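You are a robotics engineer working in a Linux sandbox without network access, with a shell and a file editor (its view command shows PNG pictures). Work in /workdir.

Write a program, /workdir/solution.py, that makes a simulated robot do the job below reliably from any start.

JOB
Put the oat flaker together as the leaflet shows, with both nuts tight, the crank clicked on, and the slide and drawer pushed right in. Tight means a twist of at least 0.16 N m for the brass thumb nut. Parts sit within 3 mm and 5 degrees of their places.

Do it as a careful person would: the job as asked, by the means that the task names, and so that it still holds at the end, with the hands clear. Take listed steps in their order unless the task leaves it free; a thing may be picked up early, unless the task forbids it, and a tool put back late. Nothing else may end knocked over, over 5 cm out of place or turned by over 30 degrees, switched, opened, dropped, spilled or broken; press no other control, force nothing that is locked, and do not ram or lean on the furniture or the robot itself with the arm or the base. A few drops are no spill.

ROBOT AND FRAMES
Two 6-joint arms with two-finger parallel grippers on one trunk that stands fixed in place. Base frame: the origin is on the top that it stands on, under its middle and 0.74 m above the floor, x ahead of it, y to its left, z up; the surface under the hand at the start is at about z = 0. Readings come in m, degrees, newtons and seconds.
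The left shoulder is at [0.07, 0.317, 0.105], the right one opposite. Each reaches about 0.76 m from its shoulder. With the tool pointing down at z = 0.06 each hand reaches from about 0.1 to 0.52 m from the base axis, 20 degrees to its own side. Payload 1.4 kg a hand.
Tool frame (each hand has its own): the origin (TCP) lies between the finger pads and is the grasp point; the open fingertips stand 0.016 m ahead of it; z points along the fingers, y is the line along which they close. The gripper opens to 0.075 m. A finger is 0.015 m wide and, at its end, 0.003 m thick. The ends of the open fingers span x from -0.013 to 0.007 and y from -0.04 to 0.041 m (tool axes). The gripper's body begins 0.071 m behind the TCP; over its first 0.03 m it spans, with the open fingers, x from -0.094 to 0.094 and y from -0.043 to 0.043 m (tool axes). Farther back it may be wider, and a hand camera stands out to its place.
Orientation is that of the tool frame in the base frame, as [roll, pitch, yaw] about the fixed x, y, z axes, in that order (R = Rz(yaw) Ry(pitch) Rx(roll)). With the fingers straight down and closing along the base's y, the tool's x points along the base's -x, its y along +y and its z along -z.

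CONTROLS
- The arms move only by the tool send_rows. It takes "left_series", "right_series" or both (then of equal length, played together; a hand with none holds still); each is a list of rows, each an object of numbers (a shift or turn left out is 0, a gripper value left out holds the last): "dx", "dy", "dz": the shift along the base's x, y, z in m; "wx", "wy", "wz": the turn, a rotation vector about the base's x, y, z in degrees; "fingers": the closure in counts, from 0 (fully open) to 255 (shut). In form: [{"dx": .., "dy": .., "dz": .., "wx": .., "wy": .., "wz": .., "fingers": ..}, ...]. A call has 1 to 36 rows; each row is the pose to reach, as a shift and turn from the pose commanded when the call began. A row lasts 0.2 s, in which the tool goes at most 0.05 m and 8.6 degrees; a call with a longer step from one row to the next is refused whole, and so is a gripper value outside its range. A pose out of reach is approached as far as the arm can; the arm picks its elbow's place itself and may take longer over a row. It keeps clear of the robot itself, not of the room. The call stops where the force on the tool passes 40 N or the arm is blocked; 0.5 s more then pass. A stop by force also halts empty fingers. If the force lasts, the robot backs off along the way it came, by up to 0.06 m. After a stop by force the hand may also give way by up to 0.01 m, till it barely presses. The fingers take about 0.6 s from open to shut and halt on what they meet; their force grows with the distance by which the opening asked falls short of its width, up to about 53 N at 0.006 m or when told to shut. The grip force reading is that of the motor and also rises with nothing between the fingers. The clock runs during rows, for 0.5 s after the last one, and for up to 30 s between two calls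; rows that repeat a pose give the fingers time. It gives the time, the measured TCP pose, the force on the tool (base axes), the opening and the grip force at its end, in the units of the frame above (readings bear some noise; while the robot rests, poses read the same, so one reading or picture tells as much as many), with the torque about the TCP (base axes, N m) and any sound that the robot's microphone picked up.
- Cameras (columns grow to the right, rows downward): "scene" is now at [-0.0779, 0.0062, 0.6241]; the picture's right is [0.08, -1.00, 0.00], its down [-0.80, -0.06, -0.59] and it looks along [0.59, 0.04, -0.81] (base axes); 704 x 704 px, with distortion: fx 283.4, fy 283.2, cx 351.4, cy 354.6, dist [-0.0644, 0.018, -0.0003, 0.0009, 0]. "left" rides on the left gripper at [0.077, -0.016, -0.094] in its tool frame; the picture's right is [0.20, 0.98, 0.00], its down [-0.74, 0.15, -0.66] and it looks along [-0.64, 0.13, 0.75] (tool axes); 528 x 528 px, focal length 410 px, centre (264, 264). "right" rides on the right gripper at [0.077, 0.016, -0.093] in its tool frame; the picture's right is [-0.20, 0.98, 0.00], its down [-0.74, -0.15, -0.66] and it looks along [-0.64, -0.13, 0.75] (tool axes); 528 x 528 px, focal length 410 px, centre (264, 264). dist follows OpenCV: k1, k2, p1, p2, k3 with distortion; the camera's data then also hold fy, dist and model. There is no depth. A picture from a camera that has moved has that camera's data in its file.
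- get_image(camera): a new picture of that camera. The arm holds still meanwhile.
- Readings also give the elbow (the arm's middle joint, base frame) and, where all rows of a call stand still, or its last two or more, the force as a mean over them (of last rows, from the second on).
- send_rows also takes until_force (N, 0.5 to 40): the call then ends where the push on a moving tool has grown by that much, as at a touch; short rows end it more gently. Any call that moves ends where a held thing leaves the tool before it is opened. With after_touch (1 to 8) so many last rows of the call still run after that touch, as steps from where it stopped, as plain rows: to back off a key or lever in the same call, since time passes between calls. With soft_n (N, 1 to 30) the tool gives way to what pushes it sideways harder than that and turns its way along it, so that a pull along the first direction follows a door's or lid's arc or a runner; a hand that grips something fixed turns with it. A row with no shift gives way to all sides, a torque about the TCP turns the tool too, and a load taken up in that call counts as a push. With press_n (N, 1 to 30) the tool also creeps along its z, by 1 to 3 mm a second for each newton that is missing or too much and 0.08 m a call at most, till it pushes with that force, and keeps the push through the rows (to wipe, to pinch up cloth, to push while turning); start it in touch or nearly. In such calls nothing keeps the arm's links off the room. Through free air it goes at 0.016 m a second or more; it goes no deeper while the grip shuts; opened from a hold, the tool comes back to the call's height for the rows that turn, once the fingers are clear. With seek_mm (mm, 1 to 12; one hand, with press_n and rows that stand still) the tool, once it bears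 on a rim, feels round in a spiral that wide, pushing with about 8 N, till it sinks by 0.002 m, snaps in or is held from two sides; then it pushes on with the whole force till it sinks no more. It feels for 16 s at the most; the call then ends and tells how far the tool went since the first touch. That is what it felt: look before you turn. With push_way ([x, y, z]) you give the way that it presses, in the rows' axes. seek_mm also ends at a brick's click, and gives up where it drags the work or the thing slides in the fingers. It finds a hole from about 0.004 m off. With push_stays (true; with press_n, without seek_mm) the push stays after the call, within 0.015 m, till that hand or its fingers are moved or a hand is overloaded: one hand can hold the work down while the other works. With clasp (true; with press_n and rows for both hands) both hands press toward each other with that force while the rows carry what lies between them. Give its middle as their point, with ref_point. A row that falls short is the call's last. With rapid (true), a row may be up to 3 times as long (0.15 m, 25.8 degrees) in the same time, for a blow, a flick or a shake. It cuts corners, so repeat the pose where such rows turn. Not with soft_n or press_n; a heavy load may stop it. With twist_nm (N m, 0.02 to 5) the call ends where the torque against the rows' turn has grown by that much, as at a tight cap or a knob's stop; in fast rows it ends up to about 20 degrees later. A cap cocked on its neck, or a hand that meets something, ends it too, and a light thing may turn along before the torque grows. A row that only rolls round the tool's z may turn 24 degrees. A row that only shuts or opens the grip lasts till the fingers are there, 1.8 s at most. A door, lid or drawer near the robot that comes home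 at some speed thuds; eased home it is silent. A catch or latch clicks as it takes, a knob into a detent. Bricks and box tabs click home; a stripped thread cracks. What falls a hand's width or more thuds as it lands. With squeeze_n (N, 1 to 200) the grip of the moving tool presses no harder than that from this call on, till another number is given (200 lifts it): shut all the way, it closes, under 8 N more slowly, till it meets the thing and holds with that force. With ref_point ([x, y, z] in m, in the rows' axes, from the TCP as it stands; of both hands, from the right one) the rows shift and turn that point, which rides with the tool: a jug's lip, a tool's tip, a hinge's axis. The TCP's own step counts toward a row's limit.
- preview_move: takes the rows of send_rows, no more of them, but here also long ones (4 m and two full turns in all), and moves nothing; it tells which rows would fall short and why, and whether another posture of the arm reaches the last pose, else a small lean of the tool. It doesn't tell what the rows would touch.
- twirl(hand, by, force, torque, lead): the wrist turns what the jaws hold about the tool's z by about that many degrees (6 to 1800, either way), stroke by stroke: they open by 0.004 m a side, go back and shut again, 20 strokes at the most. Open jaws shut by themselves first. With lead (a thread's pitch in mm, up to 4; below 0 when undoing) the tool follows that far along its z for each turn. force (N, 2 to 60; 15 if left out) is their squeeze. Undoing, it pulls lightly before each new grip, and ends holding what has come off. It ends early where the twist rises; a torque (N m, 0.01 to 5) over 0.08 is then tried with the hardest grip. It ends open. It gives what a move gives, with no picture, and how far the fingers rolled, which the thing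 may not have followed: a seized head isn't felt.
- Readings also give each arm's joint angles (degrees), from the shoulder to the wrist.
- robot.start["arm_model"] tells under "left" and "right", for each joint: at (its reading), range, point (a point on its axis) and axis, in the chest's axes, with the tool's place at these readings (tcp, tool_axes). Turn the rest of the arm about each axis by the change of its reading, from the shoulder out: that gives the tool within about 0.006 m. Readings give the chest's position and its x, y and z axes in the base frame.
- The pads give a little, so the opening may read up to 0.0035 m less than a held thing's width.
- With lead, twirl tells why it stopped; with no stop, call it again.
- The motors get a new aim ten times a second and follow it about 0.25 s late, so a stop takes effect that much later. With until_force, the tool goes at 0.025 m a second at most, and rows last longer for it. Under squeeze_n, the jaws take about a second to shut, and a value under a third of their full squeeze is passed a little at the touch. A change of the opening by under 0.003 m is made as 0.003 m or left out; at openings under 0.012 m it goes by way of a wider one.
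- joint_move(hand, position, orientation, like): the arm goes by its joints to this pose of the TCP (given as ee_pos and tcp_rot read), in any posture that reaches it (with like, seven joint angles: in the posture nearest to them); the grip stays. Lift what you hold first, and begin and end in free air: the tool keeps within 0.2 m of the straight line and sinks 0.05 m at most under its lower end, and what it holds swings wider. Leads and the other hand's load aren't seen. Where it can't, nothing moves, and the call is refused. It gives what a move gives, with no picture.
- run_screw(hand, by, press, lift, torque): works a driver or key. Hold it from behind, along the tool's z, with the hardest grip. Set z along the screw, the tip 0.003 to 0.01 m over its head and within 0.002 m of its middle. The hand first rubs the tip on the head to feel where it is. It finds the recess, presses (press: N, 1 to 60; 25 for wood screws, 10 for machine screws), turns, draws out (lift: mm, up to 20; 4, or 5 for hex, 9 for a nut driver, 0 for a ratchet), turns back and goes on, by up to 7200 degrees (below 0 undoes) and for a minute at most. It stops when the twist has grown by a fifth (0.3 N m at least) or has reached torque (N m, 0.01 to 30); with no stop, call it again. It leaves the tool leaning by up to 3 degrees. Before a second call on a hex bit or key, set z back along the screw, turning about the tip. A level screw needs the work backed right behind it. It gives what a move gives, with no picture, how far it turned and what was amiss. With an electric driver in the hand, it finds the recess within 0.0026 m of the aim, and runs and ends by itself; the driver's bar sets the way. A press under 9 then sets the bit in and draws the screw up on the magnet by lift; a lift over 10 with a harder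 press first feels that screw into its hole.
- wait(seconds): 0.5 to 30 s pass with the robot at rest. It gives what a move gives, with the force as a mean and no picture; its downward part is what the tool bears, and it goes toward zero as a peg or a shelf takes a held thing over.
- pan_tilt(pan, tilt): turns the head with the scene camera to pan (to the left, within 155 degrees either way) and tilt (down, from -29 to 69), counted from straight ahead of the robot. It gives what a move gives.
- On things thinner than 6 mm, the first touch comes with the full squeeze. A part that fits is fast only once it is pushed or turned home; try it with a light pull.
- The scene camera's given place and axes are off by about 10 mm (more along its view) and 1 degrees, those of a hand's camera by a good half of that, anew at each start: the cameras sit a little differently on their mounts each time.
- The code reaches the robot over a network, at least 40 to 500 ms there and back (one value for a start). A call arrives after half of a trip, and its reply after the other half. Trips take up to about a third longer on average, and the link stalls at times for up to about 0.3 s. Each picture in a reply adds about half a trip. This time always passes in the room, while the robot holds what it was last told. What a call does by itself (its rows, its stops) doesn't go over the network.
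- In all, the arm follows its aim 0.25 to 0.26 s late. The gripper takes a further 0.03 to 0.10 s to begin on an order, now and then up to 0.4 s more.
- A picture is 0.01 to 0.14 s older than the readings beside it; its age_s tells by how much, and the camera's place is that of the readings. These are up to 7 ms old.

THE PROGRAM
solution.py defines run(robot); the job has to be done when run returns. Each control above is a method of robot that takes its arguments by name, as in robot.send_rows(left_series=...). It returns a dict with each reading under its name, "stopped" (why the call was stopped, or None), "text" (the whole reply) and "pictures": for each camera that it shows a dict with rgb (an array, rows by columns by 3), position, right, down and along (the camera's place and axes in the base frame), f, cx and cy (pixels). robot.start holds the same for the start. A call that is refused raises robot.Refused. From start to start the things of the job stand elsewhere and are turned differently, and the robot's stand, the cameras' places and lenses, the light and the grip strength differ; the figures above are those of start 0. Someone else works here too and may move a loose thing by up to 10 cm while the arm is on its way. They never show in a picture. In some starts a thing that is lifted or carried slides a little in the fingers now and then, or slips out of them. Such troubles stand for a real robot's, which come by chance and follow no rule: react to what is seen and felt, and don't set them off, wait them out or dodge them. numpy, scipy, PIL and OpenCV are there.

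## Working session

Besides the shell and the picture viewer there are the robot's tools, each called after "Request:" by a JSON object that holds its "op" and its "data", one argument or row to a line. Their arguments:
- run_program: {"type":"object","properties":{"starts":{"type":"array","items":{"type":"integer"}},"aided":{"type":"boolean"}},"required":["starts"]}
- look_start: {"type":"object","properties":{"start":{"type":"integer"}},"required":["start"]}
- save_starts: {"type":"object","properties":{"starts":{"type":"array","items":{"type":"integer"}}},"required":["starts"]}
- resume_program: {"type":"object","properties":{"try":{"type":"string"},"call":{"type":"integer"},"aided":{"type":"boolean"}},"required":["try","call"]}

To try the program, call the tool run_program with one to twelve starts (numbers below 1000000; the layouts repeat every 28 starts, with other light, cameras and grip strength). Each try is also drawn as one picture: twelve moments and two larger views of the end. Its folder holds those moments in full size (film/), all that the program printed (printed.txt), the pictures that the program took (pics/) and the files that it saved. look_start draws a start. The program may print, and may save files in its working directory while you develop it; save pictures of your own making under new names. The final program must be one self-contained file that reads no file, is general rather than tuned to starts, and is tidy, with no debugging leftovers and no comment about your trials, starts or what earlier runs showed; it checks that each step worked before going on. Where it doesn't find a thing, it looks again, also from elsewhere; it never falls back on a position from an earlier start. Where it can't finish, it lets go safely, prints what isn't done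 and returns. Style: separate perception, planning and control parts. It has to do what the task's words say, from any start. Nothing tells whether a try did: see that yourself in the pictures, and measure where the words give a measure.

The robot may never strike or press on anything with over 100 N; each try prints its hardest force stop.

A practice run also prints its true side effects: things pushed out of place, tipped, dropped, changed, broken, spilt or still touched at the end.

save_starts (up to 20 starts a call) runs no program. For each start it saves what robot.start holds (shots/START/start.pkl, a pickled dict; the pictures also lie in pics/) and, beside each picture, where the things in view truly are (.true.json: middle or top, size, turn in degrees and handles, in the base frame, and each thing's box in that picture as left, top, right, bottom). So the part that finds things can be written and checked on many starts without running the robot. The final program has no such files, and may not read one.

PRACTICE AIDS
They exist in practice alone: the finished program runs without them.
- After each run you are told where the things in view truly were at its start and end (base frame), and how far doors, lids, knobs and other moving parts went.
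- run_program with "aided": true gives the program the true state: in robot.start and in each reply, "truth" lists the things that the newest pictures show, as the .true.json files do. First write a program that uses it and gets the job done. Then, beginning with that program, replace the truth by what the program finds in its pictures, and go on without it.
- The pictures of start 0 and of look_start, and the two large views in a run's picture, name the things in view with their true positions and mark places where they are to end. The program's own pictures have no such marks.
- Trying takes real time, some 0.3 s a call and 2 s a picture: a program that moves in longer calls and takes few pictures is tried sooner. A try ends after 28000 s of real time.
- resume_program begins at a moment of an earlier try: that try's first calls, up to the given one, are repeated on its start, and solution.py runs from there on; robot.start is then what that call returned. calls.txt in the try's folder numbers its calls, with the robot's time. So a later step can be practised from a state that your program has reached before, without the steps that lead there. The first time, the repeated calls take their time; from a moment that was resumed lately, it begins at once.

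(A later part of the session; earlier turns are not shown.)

```bash
cd /workdir; cat src/d_kinematics.py src/e_world.py
```

```text
# =====================================================================================
# Kinematics
# =====================================================================================


class Kinematics:
    """Closed-form model of one arm.  Joint rows are [base, shoulder, elbow, pitch, yaw, roll], as read.

    Its errors are the joints' offsets (6), the mount's and the tool's displacement (6 each) and the
    sag of three joints.  Without errors it is the model that the robot itself uses.
    """

    SHOULDER = np.array([0.02, 0.105])
    UPPER, FORE, FORE_BEND, WRIST = 0.264, float(np.hypot(0.245, 0.06)), 13.761, 0.074
    TCP_FROM_WRIST = np.array([0.044, 0.0, 0.1663])
    USUAL_ERRORS = np.r_[0, 0.2, 0.2, 0.7, 0, 0, np.zeros(4), -0.5, 0, -0.0004, 0, -0.0004, np.zeros(3), 1, 1, 1]
    ERROR_SPREADS = np.r_[1.5, 0.6, 0.8, 1.3, 1.5, 1.8, [0.002] * 3, 0.4, 0.6, 0.01, [0.0012] * 3, [0.2] * 3, [0.3] * 3]

    def __init__(self, description, errors=np.zeros(21)):
        self.description, self.errors = description, errors
        self.mount = displaced(shift(*description["point"][0][:2]), errors[6:12])
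        self.tool = shift(*self.TCP_FROM_WRIST) @ displaced(np.eye(4), errors[12:18])
        limits = np.array(description["range"], float)[[0, 1, 3, 4, 5, 6]]
        limits[[0, 5]] *= np.sign(description["axis"][0][2])
        self.low, self.high = limits.min(1), limits.max(1)
        self.low[4], self.high[4] = 15, 165

    def _misreading(self, q):
        a = np.radians(q)
        lean = a[:, 1:4].sum(1)
        slant = np.cos(lean) * np.cos(a[:, 4])
        sag = np.zeros_like(q)
        sag[:, 1] = self.errors[18] * (0.37 * np.sin(a[:, 1]) + 0.27 * np.sin(a[:, 1] + a[:, 2] - 0.24))
        sag[:, 3] = self.errors[19] * 0.64 * np.sin(lean)
        sag[:, 4] = -self.errors[20] * (0.25 * slant + 0.12 * np.tanh(10 * slant))
        return self.errors[:6] + sag

    def solve(self, poses):
        """Joint angles for tool poses, and how many degrees each solution is within the limits."""
        T = inverse(self.mount) @ np.asarray(poses).reshape(-1, 4, 4) @ inverse(self.tool)
        tx, tz, wrist = T[:, :3, 0], T[:, :3, 2], T[:, :3, 3]
        azimuth = np.arctan2(wrist[:, 1], wrist[:, 0])
        out = np.stack([np.cos(azimuth), np.sin(azimuth), 0 * azimuth], 1)
        lean = np.arctan2((tz * out).sum(1), tz[:, 2]) % (2 * np.pi)
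        r = np.hypot(wrist[:, 0], wrist[:, 1]) - self.WRIST * np.sin(lean) - self.SHOULDER[0]
        h = wrist[:, 2] - self.WRIST * np.cos(lean) - self.SHOULDER[1]
        cosine = (r * r + h * h - self.UPPER ** 2 - self.FORE ** 2) / (2 * self.UPPER * self.FORE)
        bend = np.arccos(np.clip(cosine, -1, 1))
        shoulder = np.arctan2(r, h) - np.arctan2(self.FORE * np.sin(bend), self.UPPER + self.FORE * np.cos(bend))
        hinge = out * np.cos(lean)[:, None] - Z * np.sin(lean)[:, None]
        yaw = np.arccos(np.clip((tz * np.cross(Z, out)).sum(1), -1, 1))
        roll = np.arctan2((np.cross(hinge, tx) * tz).sum(1), (hinge * tx).sum(1))
        true = np.degrees(np.stack([azimuth, shoulder, bend, lean - shoulder - bend, yaw, roll], 1))
        true += [0, 0, self.FORE_BEND, -self.FORE_BEND, 0, 0]
        q = true - self._misreading(true - self.errors[:6])
        margin = np.minimum(q - self.low, self.high - q).min(1)
        return q, np.minimum(margin, (0.965 - cosine) * 100)

    def chain(self, joints):
        """Tool poses, and the shoulder, elbow, pitch joint and wrist points, for rows of joints."""
        q = np.asarray(joints, float).reshape(-1, 6)
        a = np.radians(q + self._misreading(q))
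        out = np.stack([np.cos(a[:, 0]), np.sin(a[:, 0]), 0 * a[:, 0]], 1)

        def link(angle):
            return out * np.sin(angle)[:, None] + Z * np.cos(angle)[:, None]

        lean = a[:, 1:4].sum(1)
        shoulder = out * self.SHOULDER[0] + Z * self.SHOULDER[1]
        elbow = shoulder + self.UPPER * link(a[:, 1])
        pitch = elbow + self.FORE * link(a[:, 1] + a[:, 2] - np.radians(self.FORE_BEND))
        wrist = pitch + self.WRIST * link(lean)
        tz = link(lean) * np.sin(a[:, 4:5]) + np.cross(Z, out) * np.cos(a[:, 4:5])
        hinge = link(lean + np.pi / 2)
        tx = hinge * np.cos(a[:, 5:6]) + np.cross(tz, hinge) * np.sin(a[:, 5:6])
        T = np.tile(np.eye(4), (len(a), 1, 1))
        T[:, :3] = np.stack([tx, np.cross(tz, tx), tz, wrist], 2)
        return self.mount @ T @ self.tool, apply(self.mount, np.stack([shoulder, elbow, pitch, wrist], 1))

    def tool_pose(self, joints):
        return self.chain(joints)[0][0]
# =====================================================================================
# The world: the kinds of part, the ways to hold them, and where everything is believed to be
# =====================================================================================

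FINGERTIP = 0.016


def pinches(centre, closing, width, depths, cost=0.0, along=None, leans=range(-180, 180, 10)):
    """Grasps that close along one axis, with the fingertips reaching so many mm past the centre.

    Gives rows of (tool pose in the part's frame, width, cost), one for each lean about the closing
    axis, counted from the direction given as along.
    """
    closing = unit(closing)
    if along is None:
        along = -Z if abs(closing[2]) < 0.5 else X
    rows = []
    for lean, depth, side in itertools.product(leans, depths, BOTH):
        z = turn(closing, lean)[:3, :3] @ along
        rotation = np.stack([np.cross(side * closing, z), side * closing, z], 1)
        position = np.array(centre) * MM + z * (depth * MM - FINGERTIP)
        rows.append((pose(position, rotation), width * MM, cost + 0.5 * (depths[0] - depth)))
    return rows


def turns(axis, step, period=360):
    return [turn(axis, angle) for angle in np.arange(0, period, step)]


def fingers_fit(shape, grasp, width):
    spheres = hand_spheres(int(width / MM) + 5, 0)
    return (shape.distance(apply(grasp, spheres[:, :3])) > spheres[:, 3]).all()


class Kind:
    """A sort of thing.

    lying lists the turns in which it can rest on the table, the usual one first; alike lists the turns
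    that leave it looking the same; the tint is its redness and yellowness against the table's.
    What is set out facing the robot is turned from it by the angle named facing at the most.
    """

    def __init__(self, name, shape, count=1, tint=None, lying=(np.eye(4),), alike=(np.eye(4),), grasps=(), facing=180):
        self.name, self.shape, self.count, self.tint = name, shape, count, tint
        self.alike, self.facing = list(alike), facing
        self.lying = [lifted(T, -apply(T, shape.corners)[:, 2].min()) for T in lying]
        grasps = [row for row in grasps if fingers_fit(shape, *row[:2])]
        self.grasps, self.widths, self.costs = (np.array([row[k] for row in grasps]) for k in range(3))

    def yaws(self, place, step, most=180):
        """The turns about the upright that make a difference to a thing that lies so."""
        up = place[2, :3]
        yaws = np.arange(0, 360 / sum(up @ T[:3, :3] @ up > 0.99 for T in self.alike), step)
        return yaws[np.abs(wrap(yaws)) <= most]

    def at(self, spot, yaw, lying):
        """The pose in which its middle is over a spot on the table."""
        place = turn(Z, yaw) @ lying
        return shift(*(spot - apply(place, self.shape.middle))[:2]) @ place


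def roller_grasps():
    return [row for spin in turns(Y, 15) for y in (-12, 0, 12) for row in
            pinches((0, y, 0), spin[:3, 0], 30, [5], abs(y) / 6, -spin[:3, 2], range(-40, 41, 20))]


def round_grasps(height, width, depths):
    return [row for spin in turns(Z, 15, 180) for row in
            pinches((0, 0, height), spin[:3, 0], width, depths, leans=range(-60, 61, 10))]


def hopper_grasps():
    return [row for side in turns(Z, 90) for row in
            pinches(side[:3, :3] @ [57.25, 0, 100], side[:3, 0], 5.9, [5.5], leans=range(-60, 61, 10))]


def drawer_grasps():
    leans = range(-60, 61, 10)
    sides = [row for side in BOTH for x, cost in ((20, 0), (45, 1)) for row in
             pinches((x, 35.85 * side, 40), Y, 4.7, [8], cost, leans=leans)]
    ends = [row for x, width in ((-2.1, 11.5), (87.85, 4.7)) for row in pinches((x, 0, 46), X, width, [8, 4], 1, leans=leans)]
    return sides + ends


def crank_grasps():
    return [row for side in BOTH for z in (-22, -30) for row in
            pinches((0, -16.7, z), Y, 6, [4], (z < -25) * 1.5, side * X, range(-50, 51, 10))]


HALF_TURNS = turns(Z, 180)
WEIGHTS = {"bush": 0.4, "short roller": 2.8, "long roller": 2.9, "guard": 0.2, "clamp": 0.5, "nut": 0.5, "crank": 0.8,
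           "hopper": 2.2, "slide": 0.6, "drawer": 0.95, "lid": 1.2}
KINDS = {kind.name: kind for kind in (
    Kind("leaflet", LEAFLET, tint=(0.21, -0.02), facing=30), Kind("frame", FRAME, tint=(0.48, 0.22), facing=60),
    Kind("hopper", HOPPER, tint=(0.56, 0.24), grasps=hopper_grasps()),
    Kind("bowl", BOWL, tint=(0.2, -0.06), alike=turns(Z, 15)),
    Kind("drawer", DRAWER, tint=(0.54, 0.2), grasps=drawer_grasps()),
    Kind("lid", LID, tint=(0.54, 0.09), alike=turns(Z, 90), grasps=round_grasps(29, 25.8, [8])),
    Kind("roller rest", REST, tint=(0.25, -0.03), facing=80), Kind("guard block", GUARD_BLOCK, tint=(0.24, -0.02), alike=HALF_TURNS),
    Kind("long roller", LONG_ROLLER, alike=turns(Y, 15), grasps=roller_grasps()),
    Kind("short roller", SHORT_ROLLER, alike=[flip @ spin for flip in HALF_TURNS for spin in turns(Y, 15)],
         grasps=roller_grasps()),
    Kind("guard", GUARD, 2, alike=HALF_TURNS, grasps=pinches((0, 0, 50), X, 3.8, [7, 4], leans=range(-60, 61, 10))),
    Kind("slide", SLIDE, tint=(0.21, -0.05), grasps=pinches((-8.5, 0, 10), Y, 28.8, [4], leans=range(-60, 61, 10))),
    Kind("clamp", CLAMP, 2, (0.22, -0.11), alike=HALF_TURNS, grasps=pinches((0, 0, 10), Y, 24, [5, 3])),
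    Kind("crank", CRANK, tint=(0.42, -0.02), lying=[turn(Y, -90), turn(Y, 90)], grasps=crank_grasps(), facing=60),
    Kind("nut", NUT, 2, (0.75, 0.56), alike=turns(Z, 15), grasps=round_grasps(9, 23.8, [4])),
    Kind("bush", BUSH, 4, (1.04, 0.35), alike=HALF_TURNS,
         grasps=pinches((0, 0, 10), Y, 30.8, [5.5, 3.5]) + pinches((0, 0, 13), X, 19, [4], 4),
         lying=[np.eye(4), turn(X, 180), turn(Y, 90), turn(X, 90)]))}
STANDS = {"roller rest": (("long roller", shift(-0.0313, 0, 0.024)), ("short roller", shift(0.0313, 0, 0.024))),
          "guard block": (("guard", shift(-0.024, 0, 0.005)), ("guard", shift(0.024, 0, 0.005)))}


class Thing:
    """One thing in the room.  While an arm holds it, its pose follows from that arm's."""

    def __init__(self, kind, place):
        self.kind, self.shape = kind, kind.shape
        self.place, self.fitted = place, False
        self.holder = self.grip = self.grasped = self.width = None

    @property
    def pose(self):
        return self.place if self.holder is None else self.holder.pose @ self.grip

    @property
    def middle(self):
        return apply(self.pose, self.shape.middle)

    @property
    def dropped(self):
        return self.holder.opening < 0.5 * self.width

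    @property
    def top(self):
        return apply(self.pose, self.shape.corners)[:, 2].max()


def obstacle(place, xs, ys, zs):
    return Thing(Kind("obstacle", Shape([block(xs, ys, zs, 0)])), place)


class World:
    """The frame, the other things and the two arms."""

    def __init__(self, arms):
        self.arms, self.frame, self.table, self.last_seen = arms, None, None, {}
        self.things = [obstacle(np.eye(4), (-50, 50), (-50, 50), (0, 50)),
                       obstacle(np.eye(4), (-110, 25), (-25, 25), (0, 700))]
        self.things += [obstacle(arm.nominal.mount, (-38, 38), (-102, 102), (0, 2)) for arm in arms]

    def add(self, name, place):
        self.things.append(Thing(KINDS[name], place))
        return self.things[-1]

    def lose(self, thing):
        """Strikes a thing off that is not where it was thought to be."""
        self.last_seen[thing.kind.name] = thing.middle
        self.things.remove(thing)

    def named(self, name):
        return [thing for thing in self.things if thing.kind.name == name]

    def loose(self, name):
        return [thing for thing in self.named(name) if not thing.fitted]

    def other(self, arm):
        return self.arms[1] if arm is self.arms[0] else self.arms[0]

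    def load(self, arm):
        return next((thing for thing in self.things if thing.holder is arm), None)
```

```bash
cd /workdir; cat src/h_planning.py
```

```text
# =====================================================================================
# Planning: room around the arms, paths, places to look from, grasps
# =====================================================================================

LINK_RADII = np.array([0.05, 0.06, 0.058, 0.056, 0.054, 0.054, 0.054, 0.054, 0.05, 0.045])


def link_points(links):
    shoulder, elbow, pitch, wrist = links.transpose(1, 0, 2)
    forearm = [elbow + part * (pitch - elbow) for part in np.linspace(0, 1, 7)]
    return np.stack([(shoulder + elbow) / 2, *forearm, (pitch + wrist) / 2, wrist], 1)


def placed_points(poses, spheres):
    return np.einsum("nij,sj->nsi", poses[:, :3, :3], spheres[:, :3]) + poses[:, None, :3, 3]


class Space:
    """The room that one arm has: the table, all things but the skipped ones, and the other arm.

    The robot itself keeps its hands well away from its own body; the guarded spheres of the hand and the
    posts stand for that.
    """

    FAR = 0.06
    GUARDED = np.array([(-20, 0, -50, 127), (94, 0, -74, 76), (-65, 0, -117, 134)]) * MM

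    def __init__(self, world, arm, skip=(), alone=False):
        self.arm, self.kin = arm, arm.kin
        self.bodies = [(thing.shape, inverse(thing.pose), thing.middle) for thing in world.things
                       if thing.holder is not arm and thing not in skip]
        other = world.other(arm)
        T, links = other.kin.chain(other.joints)
        feet = [(*a.kin.mount[:2, 3], z, 0.06) for a in world.arms for z in (0.02, 0.09)]
        spheres = other.spheres()
        self.balls = np.array(feet) if alone else np.vstack([
            feet, np.c_[link_points(links)[0], LINK_RADII], np.c_[placed_points(T, spheres)[0], spheres[:, 3]][spheres[:, 3] > 0.003]])
        self.posts = [(a.kin.mount[:3, 3], 0.088 * Z, 0.0) for a in world.arms]
        self.posts += [(-0.095 * X, 0.7 * Z, -0.005), (0 * X, 0.072 * Z, -0.024)]
        if not alone:
            self.posts.append((links[0, 0], links[0, 1] - links[0, 0], -0.015))

    def guard_room(self, poses):
        points, gaps = placed_points(poses, self.GUARDED), []
        for foot, span, radius in self.posts:
            nearest = foot + np.clip((points - foot) @ span / (span @ span), 0, 1)[..., None] * span
            gaps.append(np.linalg.norm(points - nearest, axis=2) - self.GUARDED[:, 3] - radius)
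        return np.interp(np.min(gaps, axis=(0, 2)), [-0.03, -0.02, 0, 0.025, 0.07], [-0.01, 0.0005, 0.001, 0.01, self.FAR])

    def distance(self, points, radii):
        """The least gap for each row of spheres."""
        flat, radii = points.reshape(-1, 3), np.tile(radii, len(points))
        gap = np.minimum(flat[:, 2] - radii, self.FAR)
        tree = cKDTree(flat, balanced_tree=False, compact_nodes=False)
        for shape, back, middle in self.bodies:
            near = np.array(tree.query_ball_point(middle, shape.radius + 2 * self.FAR), int)
            local = apply(back, flat[near])
            beyond = np.maximum(np.maximum(shape.low - local, local - shape.high), 0)
            close = np.sqrt((beyond * beyond).sum(1)) - radii[near] < gap[near]
            near = near[close]
            gap[near] = np.minimum(gap[near], shape.distance(local[close]) - radii[near])
        low, high = flat.min(0) - 2 * self.FAR, flat.max(0) + 2 * self.FAR
        for ball in self.balls[((self.balls[:, :3] > low - 0.06) & (self.balls[:, :3] < high + 0.06)).all(1)]:
            away = flat - ball[:3]
            gap = np.minimum(gap, np.sqrt((away * away).sum(1)) - radii - ball[3])
        return gap.reshape(len(points), -1).min(1)

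    def room(self, joints, spheres):
        """The least gap that the arm, with these spheres for its hand, has at each row of joints."""
        T, links = self.kin.chain(joints)
        hand, arm = placed_points(T, spheres), link_points(links)
        gap = self.distance(np.concatenate([hand, arm[:, 1:]], 1), np.r_[spheres[:, 3], LINK_RADII[1:]])
        for centre in (arm[:, 0], arm[:, 1]):
            gap = np.minimum(gap, (np.linalg.norm(hand - centre[:, None], axis=2) - spheres[:, 3] - 0.05).min(1))
        return np.minimum(gap, self.guard_room(T))


class PathPlanner:
    """Finds joint paths for one arm, whose hand and load are given as spheres in the tool frame."""

    def __init__(self, space, spheres):
        self.space, self.kin, self.spheres = space, space.kin, spheres
        self.random = np.random.default_rng(0)

    def room(self, joints):
        return self.space.room(joints, self.spheres)

    @staticmethod
    def _line(a, b):
        return a + (b - a) * np.linspace(0, 1, int(np.abs((b - a) * [1, 1, 1, 0.7, 0.6, 0.4]).max() / 1.5) + 2)[:, None]

    def path(self, start, goal, margin):
        """Joint rows from start to goal that keep the margin, save where they leave and arrive."""
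        ends = np.array([start, goal])
        end_room = self.room(ends) - 0.003
        end_tips = self.kin.chain(ends)[0][:, :3, 3]

        def free(a, b):
            rows = self._line(a, b)
            away = np.linalg.norm(self.kin.chain(rows)[0][:, None, :3, 3] - end_tips, axis=2)
            needed = np.minimum(margin, (end_room + 0.2 * away).min(1))
            return all((self.room(rows[part]) >= needed[part]).all() for part in (slice(1, None, 5), slice(None)))

        if free(start, goal):
            return self._line(start, goal)
        route = self._shortest([start, goal] + self._via_points(start, goal, margin), free)
        return None if route is None else np.vstack([self._line(a, b) for a, b in zip(route, route[1:])])

    def _via_points(self, start, goal, margin):
        found = []
        for q in (start, goal):
            T = self.kin.tool_pose(q)
            backed = [T @ shift(z=-d) for d in (0.04, 0.08)] + [lifted(T, d) for d in (0.03, 0.06, 0.1)]
            joints, slack = self.kin.solve(backed + [shift(x=-d) @ T for d in (0.03, 0.06)])
            found += list(joints[slack > 0])
        for part in np.linspace(0, 1, 5):
            q = start + part * (goal - start)
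            found += [q - [0, up, bend, 0, 0, 0] for up, bend in ((8, 8), (15, 5), (5, 20), (20, 25), (35, 10), (25, -15))]
            found += list(q + self.random.normal([0, -12, -12, 0, 0, 0], [15, 15, 15, 15, 10, 10], (5, 6)))
        found = np.clip(found, self.kin.low + 2, self.kin.high - 2)
        found[:, 2] = np.maximum(found[:, 2], 32)
        return list(found[self.room(found) > margin / 2])

    @staticmethod
    def _shortest(nodes, free):
        """Cheapest route from node 0 to node 1; edges are only tested when a route needs them."""
        nodes = np.array(nodes)
        cost = np.linalg.norm((nodes[:, None] - nodes) * [1, 1, 1, 0.6, 0.6, 0.4], axis=2) + 5
        tested = set()
        for _ in range(300):
            total, before = dijkstra(cost, indices=0, return_predecessors=True)
            if not np.isfinite(total[1]):
                return None
            route = [1]
            while route[-1] != 0:
                route.append(before[route[-1]])
            for edge in zip(route, route[1:]):
                if edge not in tested and not free(nodes[edge[0]], nodes[edge[1]]):
                    cost[edge] = cost[edge[::-1]] = 0
                    break
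                tested.update((edge, edge[::-1]))
            else:
                return nodes[route[::-1]]
        return None


VIEW_TURNS = np.array([turn(Z, yaw) @ turn(Y, -pitch) @ turn(X, lean) @ FINGERS_DOWN for yaw in range(-180, 180, 15)
                       for pitch in range(-30, 61, 10) for lean in range(-45, 46, 15)])


def viewpoints(world, arm, target, distance, elevation, azimuth=None, room=0.02, skip=(), limit=3):
    """Tool poses from which the hand's camera sees the target, the best first.

    The camera should look down by the elevation and, if one is given, toward the azimuth.
    """
    ranges = distance * np.array([1.0, 1.15, 1.35])
    poses = np.repeat(VIEW_TURNS, len(ranges), axis=0)
    ranges = np.tile(ranges, len(VIEW_TURNS))
    sight = poses[:, :3, :3] @ arm.camera[:3, :3] @ unit([0, -0.17, 1])
    eyes = target - sight * ranges[:, None]
    poses[:, :3, 3] = eyes - poses[:, :3, :3] @ arm.camera[:3, 3]
    q, slack = arm.kin.solve(poses)
    cost = np.abs(np.degrees(np.arcsin(-sight[:, 2])) - elevation) + 60 * (ranges / distance - 1)
    cost += 0.04 * np.abs(q - arm.joints).sum(1) + 0.1 * np.abs(q[:, 4] - 90)
    if azimuth is not None:
        cost += 0.7 * np.abs(wrap(np.degrees(np.arctan2(sight[:, 1], sight[:, 0])) - azimuth))
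    order = np.flatnonzero(slack > 3)
    order = order[np.argsort(cost[order])]
    space, spheres, found = Space(world, arm), arm.spheres(), []
    hiding = Space(world, arm, skip, alone=True)
    for batch in np.array_split(order, max(1, len(order) // 25)):
        if len(batch) == 0 or len(found) >= limit:
            break
        batch = batch[space.room(q[batch], spheres) > room]
        for i in batch:
            line = eyes[i] + np.linspace(0, 0.88, 25)[:, None] * (target - eyes[i])
            if len(found) < limit and hiding.distance(line[None], np.zeros(len(line)))[0] > 0.004:
                found.append(poses[i])
    return found


def paced(kin, joints, room):
    """Thins a dense joint path out to rows of one time step each, shorter where there is little room."""
    poses = kin.chain(joints)[0]
    moves = np.diff(poses[:, :3, 3], axis=0)
    turned = Rotation.from_matrix(poses[1:, :3, :3] @ poses[:-1, :3, :3].transpose(0, 2, 1)).magnitude()
    lengths = np.maximum(np.linalg.norm(moves, axis=1), 0.33 * turned)
    time = np.r_[0, np.cumsum(lengths / np.clip(0.012 + 0.9 * np.minimum(room[1:], room[:-1]), 0.012, 0.044) + 1e-9)]
    ticks = np.linspace(0, time[-1], int(time[-1]) + 2)[1:]
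    return np.stack([np.interp(ticks, time, column) for column in joints.T], 1)


class Stop:
    """A pose of a thing where it is taken or left.

    way is the shift that takes the open hand clear of there, and gap is how far each finger opens.
    The route lists poses that the thing passes through in the hand, the farthest first, and the mouth
    is a point that the hand's camera should see from the first of them.
    """

    def __init__(self, place, way, gap, route=None, mouth=None):
        self.place, self.way, self.gap, self.mouth = place, np.asarray(way, float), gap, mouth
        self.route = route or [pose(way) @ place]


Move = collections.namedtuple("Move", "arm grasp source target")


def table_stop(thing, place):
    height = np.ptp(apply(place, thing.shape.corners)[:, 2])
    return Stop(place, Z * (0.012 + min(height, 0.022)), 0.006)


class Grasping:
    """Rates the grasps of one thing, for one arm."""

    def __init__(self, world, arm, thing):
        self.arm, self.kind = arm, thing.kind
        self.space = Space(world, arm, [thing], alone=True)
        self.known = {}

    def costs(self, stop):
        """What each grasp costs at a stop, as far as is known; infinite where it cannot be done."""
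        if stop not in self.known:
            tools = stop.place @ self.kind.grasps
            q, slack = self.arm.kin.solve(tools)
            camera = tools[:, 2] @ self.arm.nominal_camera[:, 3]
            able = (slack > 2.5) & (camera > 0.022) & (self.space.guard_room(tools) > 0)
            for T in self.arm.refused:
                able &= (np.abs(tools - T)[:, :3] * [3, 3, 3, 30]).max(axis=(1, 2)) > 1
            for place in stop.route + [pose(stop.way) @ stop.place]:
                slack[able] = np.minimum(slack[able], self.arm.kin.solve(place @ self.kind.grasps[able])[1])
                able &= slack > 2.5
            lean = np.degrees(np.arccos(np.clip(-tools[:, 2, 2], -1, 1)))
            cost = self.kind.costs / 2 + 0.3 * np.maximum(10 - slack, 0) + 0.02 * np.abs(q[:, 4] - 90) + 0.03 * lean
            cost += 20 * max(0.0, norm((stop.place - self.arm.kin.mount)[:2, 3]) - 0.42)
            if stop.mouth is not None:
                cameras = stop.route[0] @ self.kind.grasps @ self.arm.nominal_camera
                sight = stop.mouth - cameras[:, :3, 3]
                cost += 6 * ((sight * cameras[:, :3, 2]).sum(1) < 0.8 * np.linalg.norm(sight, axis=1))
            self.known[stop] = np.where(able, cost, np.inf), set()
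        return self.known[stop][0]

    def check(self, stop, grasp):
        """Adds the cost for want of room to one grasp; tells whether that was still to do."""
        costs, checked = self.known[stop]
        if grasp in checked:
            return False
        checked.add(grasp)
        tool = stop.place @ self.kind.grasps[grasp]
        joints = self.arm.kin.solve([pose(stop.way * part) @ tool for part in (0, 0.3, 0.6, 1)])[0]
        room = self.space.room(joints, self.arm.spheres(self.kind.widths[grasp] + 2 * stop.gap)).min()
        if room > 0 and len(stop.route) > 1:
            joints = self.arm.kin.solve(np.array(stop.route) @ self.kind.grasps[grasp])[0]
            room = min(room, self.space.room(joints, self.arm.spheres(self.kind.widths[grasp])).min())
        costs[grasp] += np.inf if room < 0.0005 else 1500 * max(0.003 - room, 0) + 150 * max(0.01 - room, 0)
        return True


def cheapest_moves(graspings, source, targets, halts=(), limit=np.inf, direct=True):
    """The cheapest chain of moves from the source to a target, by way of halts on the table; or None."""
    stops = [source, *halts, *targets]
    first_target, size = 1 + len(halts), len(graspings[0].kind.grasps)

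    def row(k):
        return np.concatenate([grasping.costs(stops[k]) for grasping in graspings])

    costs = np.array([row(k) for k in range(len(stops))])
    links = np.array([(costs + costs[k]).min(1) for k in range(len(stops))]) + 10
    for _ in range(1200):
        links[first_target:] = np.inf
        links[0, first_target:] += 0 if direct else np.inf
        total, before = dijkstra(links, indices=0, return_predecessors=True)
        chain = [first_target + int(np.argmin(total[first_target:]))]
        if not total[chain[0]] < limit:
            return None
        while chain[0] != 0:
            chain.insert(0, before[chain[0]])
        moves, changed = [], set()
        for a, b in zip(chain, chain[1:]):
            which, grasp = divmod(int(np.argmin(costs[a] + costs[b])), size)
            moves.append(Move(graspings[which].arm, grasp, stops[a], stops[b]))
            changed.update(k for k in (a, b) if graspings[which].check(stops[k], grasp))
        if not changed:
            return moves
        for k in changed:
            costs[k] = row(k)
            links[k] = links[:, k] = (costs + costs[k]).min(1) + 10
    return None


def free_spots(world, thing, count=6):
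    """Points on the table, within easy reach and apart from each other, where a thing has room."""
    spots = np.array([(x, y, 0.0) for x in np.arange(0.14, 0.47, 0.02) for y in np.arange(-0.5, 0.51, 0.02)])
    others = [other for other in world.things if other is not thing]
    others += [obstacle(world.frame.place, (-100, 70), (-155, -80), (0, 130))]
    room = np.min([np.min([other.shape.distance(apply(inverse(other.pose), spots + [0, 0, z])) for other in others], 0)
                   for z in (0.005, 0.05, 0.1)], axis=0) - thing.shape.radius
    reach = np.array([np.linalg.norm(spots - arm.kin.mount[:3, 3], axis=1) for arm in world.arms])
    merit = np.minimum(room, 0.08) - 0.5 * np.abs(reach.min(0) - 0.3) + 0.03 * (reach.max(0) < 0.42)
    merit[(room < 0.012) | (reach.min(0) < 0.2)] = -np.inf
    chosen = []
    while len(chosen) < count and np.isfinite(merit.max()):
        chosen.append(spots[np.argmax(merit)])
        merit[np.linalg.norm(spots - chosen[-1], axis=1) < 0.1] = -np.inf
    return chosen


def table_halts(world, thing):
    kind = thing.kind
    return [table_stop(thing, kind.at(spot, yaw, lying)) for spot in free_spots(world, thing)
            for lying in kind.lying[:1] for yaw in kind.yaws(lying, 22.5)]


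def plan_moves(world, thing, targets):
    """Moves that bring a loose thing to one of the targets, setting it down on the way if need be."""
    graspings = [Grasping(world, arm, thing) for arm in world.arms]
    source = table_stop(thing, thing.place)
    moves = cheapest_moves(graspings, source, targets, limit=26)
    if moves is None:
        moves = cheapest_moves(graspings, source, targets, table_halts(world, thing))
    return moves


def plan_detour(world, thing, targets):
    """Moves that begin by setting a loose thing down elsewhere."""
    graspings = [Grasping(world, arm, thing) for arm in world.arms]
    source, halts = table_stop(thing, thing.place), table_halts(world, thing)
    return cheapest_moves(graspings, source, targets, halts, direct=False) or cheapest_moves(graspings, source, halts)


def plan_retaking(world, thing, seat):
    """The move that takes a part which sits badly and puts it into its seat anew; or None."""
    graspings = [Grasping(world, arm, thing) for arm in world.arms]
    moves = cheapest_moves(graspings, Stop(thing.place, seat.way, seat.gap), [seat])
    return moves and moves[0]


def turning_strokes(world, nut, step=8):
    """The arm, and its tool poses in the nut's frame, for the longest clockwise stroke round a nut."""
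    best = (-np.inf, None, None)
    for arm in world.arms:
        space = Space(world, arm, [nut], alone=True)
        outward = np.degrees(np.arctan2(*(nut.middle - arm.kin.mount[:3, 3])[1::-1])) - yaw_of(nut.place)
        for lean in (10, 15, 20, 25, 30, 35):
            grasp = shift(z=0.008) @ turn(Y, -lean) @ FINGERS_DOWN @ shift(z=-FINGERTIP)
            tools = np.array([turn(Z, outward - angle) @ grasp for angle in np.arange(-7, 8) * step])
            joints, slack = arm.kin.solve(nut.place @ tools)
            able = (slack > 4) & (space.room(joints, arm.spheres(0.034)) > 0.002)
            runs, count = ndimage.label(able)
            if count:
                tools = tools[runs == np.argmax(np.bincount(runs[able]))]
                best = max(best, (len(tools) * step - lean, arm, tools), key=lambda row: row[0])
    return best[1:]


def in_the_way(world, zone, places, but):
    """The loose parts that a shape would come close to in any of some poses."""
    points = placed_points(np.array(places), zone.spheres).reshape(-1, 3)
    return [thing for thing in world.things if thing.kind.name in WEIGHTS and not thing.fitted and thing is not but
            and thing.shape.distance(apply(inverse(thing.pose), points)).min() < 0.008]


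PUSH_POINT = np.array([0.001, 0, FINGERTIP])


def pushing_poses(world, thing, point, stroke, most=60):
    """Arms with their tool poses from which shut fingertips can push a point of a thing by the stroke; the best first."""
    along = unit(stroke)
    rotations = np.array([turn(Z, yaw) @ turn(Y, -pitch) @ FINGERS_DOWN @ turn(Z, roll) for yaw in range(-180, 180, 15)
                          for pitch in range(10, 91, 10) for roll in range(-180, 180, 30)])
    slant = np.degrees(np.arccos(np.clip(rotations[:, :3, 2] @ along, -1, 1)))
    tools, slant = pose(point) @ rotations[slant <= most] @ pose(-PUSH_POINT), slant[slant <= most]
    found = []
    for arm in world.arms:
        spheres, able, cost = arm.spheres(0), np.arange(len(tools)), slant.copy()
        around, pushed = Space(world, arm, [thing], alone=True), spheres[spheres[:, 2] < 0.005]
        for step in (-0.02 * along, 0 * along, stroke / 2, stroke):
            joints, slack = arm.kin.solve(pose(step) @ tools[able])
            able, joints = able[slack > 5], joints[slack > 5]
            if len(able):
                room = around.room(joints, spheres)
                own = placed_points(inverse(thing.pose) @ tools[able], pushed)
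                own = (thing.shape.distance(own.reshape(-1, 3)).reshape(len(able), -1) - pushed[:, 3]).min(1)
                cost[able] += 800 * np.maximum(0.012 - room, 0) + 0.5 * np.maximum(12 - slack[slack > 5], 0)
                able = able[(room > 0.003) & (own > 0.002)]
        found += [(cost[k], arm, tools[k]) for k in able]
    return [row[1:] for row in sorted(found, key=lambda row: row[0])[:3]]
```

```bash
cd /workdir; cat src/h_seats.py src/i_control.py
```

```text
# =====================================================================================
# Planning: the places of the parts in the flaker, and the ways into them
# =====================================================================================

AXLE_HEIGHT, CLAMP_TOP, GUARD_TOP = SLOT_FLOOR + 9.6, CHEEK_TOP + 17, GROOVE_FLOOR + 60
THREAD_LENGTH, THREAD_PITCH = 6.5, 1.0


class Seat(Stop):
    """The place of a part, given in millimetres in the axes of the base that takes it, and the way into it.

    The part goes in by the depth along inward.  The entry lists shifts, and turns about its leading edge,
    from the pose in which that edge is at the mouth: the first hovers over it and the last is well in.
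    The hand lets go where the part is still out by so much.  The view gives the distance, elevation and
    azimuth from which a seat is best seen; if there is one, the free hand looks on from there.
    """

    def __init__(self, base, origin, alike, inward, depth, edge, entry, out=0, way=(0, 0, 30), gap=3, push=0.0, view=None):
        self.base, self.axes, self.edge = base, base.place[:3, :3], apply(base.place, np.add(origin, edge) * MM)
        self.inward, self.depth, self.entry = self.axes @ inward, depth * MM, np.array(entry, float)
        self.home, self.push, self.view = base.place @ pose(np.array(origin) * MM) @ alike, push, view
        self.play, self.mouth = max(1.4 * out, 2 * push) * MM, self.edge - self.depth * self.inward
        route = [pose(-0.012 * self.inward) @ self.at(self.entry[0]), self.at(self.entry[2]), self.at(self.entry[-1])]
        super().__init__(self.out_by(out * MM), self.axes @ way * MM, gap * MM, route, self.mouth)

    def out_by(self, length):
        return pose(-length * self.inward) @ self.home

    def at(self, row):
        moved = self.mouth + self.axes @ row[:3] * MM
        return pose(moved) @ turn(self.axes @ row[3:], 1.0) @ pose(-self.edge) @ self.home

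    def out(self, place):
        """How far the leading edge of a part in this pose still has to go."""
        return (self.edge - apply(place @ inverse(self.home), self.edge)) @ self.inward

    def resting(self, place):
        """The pose at home that is nearest to the given one."""
        return self.home

    def guesses(self, believed):
        """Poses in which a part may have come to rest that was let go in the given one."""
        outs = sorted(np.arange(0, self.depth + 0.002, 0.004), key=lambda out: abs(out - self.out(believed)))
        return [believed] + [self.out_by(out) for out in outs[:8]]

    def holds(self, thing, out=0.0):
        """Whether a part sits as it should, if need be short of home by up to the given length."""
        place = pose(-np.clip(self.out(thing.place), 0, out) * self.inward) @ self.resting(thing.place)
        off = norm(thing.middle - apply(place, thing.shape.middle))
        return off < 0.0024 + 0.05 * out and norm(difference(place, thing.place)[3:]) < 4 + 40 * out


class Axle(Seat):
    """The crank's seat, in which it swings down by itself."""

    def swung(self, angle):
        return pose(self.edge) @ pose(rotation=self.axes) @ turn(Y, angle)

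    def swing(self, place):
        return np.degrees(np.arctan2(*(self.axes.T @ place[:3, 2])[[0, 2]]))

    def resting(self, place):
        return self.swung(self.swing(place))

    def guesses(self, believed):
        return [self.swung(angle) for angle in sorted(range(-48, 49, 6), key=abs)] + [believed]


def slot_entry(inward, side, tilt, offset, weave):
    """Dips one edge into a slot, sweeps it to the wall on that side, weaves along it and sets the part straight."""
    rows = [(-offset, -4, 0, 1), (-offset, 0, 0, 1), (-offset, 2.6, 0, 1), (-offset / 2, 2.8, 0, 1), (0.5, 3, 0, 1),
            (3.5, 3.2, 0, 1), (4, 3.4, 0.6, 1), (4, 3.6, 1, 1), (4, 3.8, 0, 1), (4, 4, -1, 0.9), (4, 5, 0, 0.7),
            (4, 6.5, 0.4, 0.5), (3, 8.5, -0.3, 0.3), (2, 10.5, 0, 0.15)]
    across = np.cross(side, inward)
    return [np.r_[side * sweep + inward * into + across * weave * off, across * tilt * part] for sweep, into, off, part in rows]


def corner_entry(inward, sides, tilts, offsets, deep, sweep=1.0):
    """Dips one corner in, sweeps it into the corner of the hole, and takes out the second tilt, then the first."""
    rows = [(-1, -1, -4, 1, 1), (-1, -1, 0, 1, 1), (-1, -1, 2.5, 1, 1), (0, 0, 3, 1, 1), (3, 3, 3.3, 1, 1),
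            (4, 4, 3.6, 1, 0.65), (4, 4, 3.8, 1, 0.3), (4, 3, 4, 1, -0.1), (4, 2, 4.5, 0.8, -0.2), (4, 0, 5.5, 0.6, 0),
            (3, -1, 7, 0.4, 0), (2, 1, 9, 0.2, 0), (1, 0, 12, 0.05, 0), (0, 0, 15, 0, 0)]
    rows, sides = np.array(rows), np.array(sides)
    sweeps = np.where(np.arange(len(rows))[:, None] < 3, -np.array(offsets), rows[:, :2] * sweep)
    return np.c_[sweeps @ sides + np.outer(np.minimum(rows[:, 2], deep), inward), rows[:, 3:] * tilts @ np.cross(sides, inward)]


def peg_entry(inward, side, tilt, deep):
    """Hooks the low rim of a hole over a peg, draws it against the peg from that side and sets the part straight."""
    rows = [(1.5, -4, 1), (1.5, -1, 1), (1.5, 1, 1), (1, 2.2, 1), (-1.5, 2.6, 1), (-4, 3, 1), (-5, 3.5, 0.8),
            (-4, 4.5, 0.5), (-2, 0.7 * deep, 0.25), (0, deep, 0)]
    return [np.r_[side * sweep + inward * into, np.cross(side, inward) * tilt * part] for sweep, into, part in rows]


def straight_entry(inward, deep):
    return [np.r_[inward * into, 0, 0, 0] for into in (-4, 0, deep / 3, 2 * deep / 3, deep)]


def bush_seats(frame, end, side):
    return [Seat(frame, (end * SLOT_X, side * STUD_Y, SLOT_FLOOR), alike, -Z, CHEEK_TOP - SLOT_FLOOR, 8 * end * X,
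                 slot_entry(-Z, end * X, 18, 4.5, 5)) for alike in HALF_TURNS]


def roller_seats(frame, end, name):
    return [Seat(frame, (end * SLOT_X, 0, AXLE_HEIGHT), alike, -Z, 17, -4 * Z, straight_entry(-Z, 11), gap=2)
            for alike in KINDS[name].alike]


def guard_seats(frame, end):
    return [Seat(frame, (end * GROOVE_X, 0, GROOVE_FLOOR), alike, -Z, CHEEK_TOP - GROOVE_FLOOR, (-1.9, 43.5 * side, 0),
                 corner_entry(-Z, (-X, side * Y), (24, 6), (1.9, 1.8), 15), gap=2) for alike in HALF_TURNS for side in BOTH]


def clamp_seats(frame, side):
    return [Seat(frame, (0, side * STUD_Y, CHEEK_TOP), alike, -Z, STUD_TOP - CHEEK_TOP, (0, 0, 0), peg_entry(-Z, -X, 12, 9))
            for alike in HALF_TURNS]


def nut_seats(frame, side):
    return [Seat(frame, (0, side * STUD_Y, CLAMP_TOP), alike, -Z, STUD_TOP - CLAMP_TOP, (0, 0, 0), straight_entry(-Z, 7),
                 out=THREAD_LENGTH, gap=4) for alike in KINDS["nut"].alike]


def crank_seats(frame):
    return [Axle(frame, (-SLOT_X, -80, AXLE_HEIGHT), spin, Y, 12, (0, 0, 0), peg_entry(Y, spin[:3, 2], 10, 7),
                 way=22 * spin[:3, 0] * np.sign(spin[2, 0] + 0.5 * spin[0, 0]), gap=4, push=2.0) for spin in turns(Y, 15)]


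def hopper_seats(frame):
    return [Seat(frame, (0, 0, GUARD_TOP), np.eye(4), -Z, 31, (0, 0, -6), straight_entry(-Z, 33), way=(0, 0, 22), gap=5,
                 view=(0.2, 15, 45))]


def slide_seats(hopper):
    return [Seat(hopper, (-HOPPER_FRONT, 0, MOUTH[0] + 0.4), np.eye(4), X, 78.2, (78.2, 25.5 * side, 0),
                 corner_entry(X, (-Z, side * Y), (12, 6), (1.5, 1.8), 7, (0.8, 0.6)), out=40, way=(-15, 0, 20),
                 view=(0.17, 20, 50)) for side in BOTH]


def drawer_seats(frame):
    return [Seat(frame, (-CHEEK_END, 0, BASE_TOP + 0.7), np.eye(4), X, 90.2, (90.2, 38.2 * side, 0),
                 np.array(slot_entry(X, side * Y, 8, 4, 0)) * [2, 1, 1, 1, 1, 1] + [0, 0, 3, 0, 0, 0], out=45,
                 way=(-8, 0, 18), gap=5, view=(0.2, 25, 45)) for side in BOTH]


def lid_seats(hopper):
    return [Seat(hopper, (0, 0, HOPPER_TOP), alike, -Z, 6, (-53.2, 53.2 * side, -6),
                 corner_entry(-Z, (-X, side * Y), (4, 3), (2, 2), 8, 0.5), way=(-15, 0, 15), view=(0.22, 5, 45))
            for alike in KINDS["lid"].alike for side in BOTH]
# =====================================================================================
# Control: one arm, with its friction and its errors made up for
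# =====================================================================================


class Trouble(Exception):
    """A step has failed; it may be worth trying again."""


class Arm:
    """Poses here are where the tool truly is, as far as the cameras have shown."""

    FRICTION = np.array([0.27, 0.33, 0.44, 0.38, 0.32, 0.26])
    BACKLASH = np.array([0.13, 0.02, 0.0, 0.0, 0.0, 0.02])
    STIFFNESS = np.array([80, 80, 80, 10, 10, 10.0])
    FULL_OPENING = 0.075

    def __init__(self, robot, side):
        self.robot, self.side = robot, side
        self.nominal = Kinematics(robot.start["arm_model"][side])
        self.kin = Kinematics(self.nominal.description, Kinematics.USUAL_ERRORS)
        self.heading, self.correction = np.zeros((2, 6))
        self.weight, self.centre, self.refused, self.snapped = 0.0, np.zeros(3), [], False
        self.note(robot.start)
        self.nominal_camera = self.camera = inverse(self.read_pose) @ camera_pose(robot.start["pictures"][side])
        self.command, self.aim, self.adrift = self.read_pose, self.joints, np.inf

    def note(self, reply):
        rotation = Rotation.from_euler("xyz", reply[self.side + "_tcp_rot"], degrees=True).as_matrix()
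        self.read_pose = pose(reply[self.side + "_ee_pos"], rotation)
        self.force = np.array(reply[self.side + "_ft_force"])
        self.torque = np.array(reply[self.side + "_wrist_torque"])
        self.opening, self.reply = reply[self.side + "_width"], reply
        self.snapped |= "snap" in str(reply.get("heard"))

    @property
    def joints(self):
        return self.nominal.solve(self.read_pose)[0][0] - self.BACKLASH * self.heading

    @property
    def pose(self):
        return displaced(self.kin.tool_pose(self.joints), self.correction)

    @property
    def goal(self):
        """The pose that the arm was last sent to."""
        return displaced(self.kin.tool_pose(self.aim), self.correction)

    @property
    def twist(self):
        """The torque that holds back the tool's roll: the mean of its reading and of what the joint's lag tells."""
        lag = np.radians(self.aim[5] - self.joints[5]) * self.heading[5]
        return (self.STIFFNESS[5] * lag + abs(self.torque @ self.read_pose[:3, 2])) / 2

    def spheres(self, opening=None):
        opening = self.opening if opening is None else min(opening, self.FULL_OPENING)
        return hand_spheres(int(round(opening / MM)), int(self.nominal_camera[1, 3] / MM))

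    def joints_for(self, poses):
        joints, slack = self.kin.solve([displaced(T, -self.correction) for T in poses])
        if slack.min() < -5:
            raise Trouble("the %s arm cannot reach" % self.side)
        return np.clip(joints, self.kin.low + 0.5, self.kin.high - 0.5)

    def bracing(self, joints, force, point):
        """By how much the joints' commands must lead for a point of the tool to push with a force."""
        places = self.kin.chain(joints + np.vstack([np.zeros(6), 0.01 * np.eye(6)]))[0] @ np.r_[point, 1]
        levers = (places[1:, :3] - places[0, :3]) / np.radians(0.01)
        return np.degrees(levers @ force / self.STIFFNESS)

    def _commands(self, joints, leads):
        """The poses to send, and for each the row of joints that it belongs to."""
        ahead = []
        for q, lead in zip(joints, leads):
            self.heading = np.clip(self.heading + (q - self.aim) / 0.12, -1, 1)
            self.aim = q
            ahead.append(q + self.FRICTION * self.heading + lead)
        commands = [(self.command, 0)]
        for k, T in enumerate(self.nominal.chain(ahead)[0]):
            commands += [(step, k) for step in between(commands[-1][0], T, 0.049, 8.4)]
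        return commands[1:]

    def play(self, joints, opening=None, forces=None, point=(0, 0, 0), **options):
        """Leads the arm through rows of joints, pushing with the forces; gives the reason if it was stopped."""
        leads = np.zeros((len(joints), 6))
        if forces is not None:
            leads += [self.bracing(q, f, point) for q, f in zip(joints, np.broadcast_to(forces, (len(joints), 3)))]
        if self.weight:
            leads += [self.bracing(q, self.weight * Z, self.centre) for q in joints]
        grips = [{} if width is None else {"fingers": float(np.clip(255 * (1 - width / self.FULL_OPENING), 0, 255))}
                 for width in np.broadcast_to(opening, len(joints))]
        commands = self._commands(joints, leads)
        for first in range(0, len(commands), 36):
            part = commands[first:first + 36]
            rows = [dict(zip(("dx", "dy", "dz", "wx", "wy", "wz"), map(float, difference(self.command, T))), **grips[k])
                    for T, k in part]
            self.note(self.robot.send_rows(**{self.side + "_series": rows}, **options))
            self.command, self.adrift = part[-1][0], self.adrift + 1
            hindrance = next((key for key in self.reply if "out of reach" in key or "leant on" in key), None)
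            if hindrance:
                self.refused.append(self.goal)
            if self.reply["stopped"] or hindrance:
                self.take_reading_as_command()
                self.adrift = np.inf
                return self.reply["stopped"] or hindrance
        return None

    def take_reading_as_command(self):
        self.heading = np.zeros(6)
        self.command, self.aim = self.read_pose, self.joints

    def anchor(self):
        """In free air, names the commanded pose outright, since stops and long chains of shifts leave it in doubt."""
        if self.adrift < 8:
            return
        angles = Rotation.from_matrix(self.command[:3, :3]).as_euler("xyz", degrees=True)
        try:
            self.note(self.robot.joint_move(hand=self.side, position=self.command[:3, 3].tolist(), orientation=angles.tolist(),
                                            like=list(self.reply[self.side + "_joint angles"])))
            self.adrift = 0
        except self.robot.Refused:
            pass

    def through(self, poses, **options):
        return self.play(self.joints_for(poses), **options)

    def line(self, T, step=0.02, **options):
        return self.through(between(self.goal, T, step, 300 * step), **options)

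    def fingers(self, opening, **options):
        return self.play([self.aim], opening, **options)

    def settle(self, T, **options):
        """Moves straight to a pose, slowly at the end so that the joints do not overshoot."""
        step = difference(T, self.goal)
        length = max(norm(step[:3]), norm(step[3:]) / 400, 1e-6)
        left = [d for d in (0.0, 0.002, 0.005, 0.01, 0.018, *np.arange(0.03, length, 0.02)) if d < length]
        return self.through([displaced(T, step * d / length) for d in left[::-1]], **options)
```

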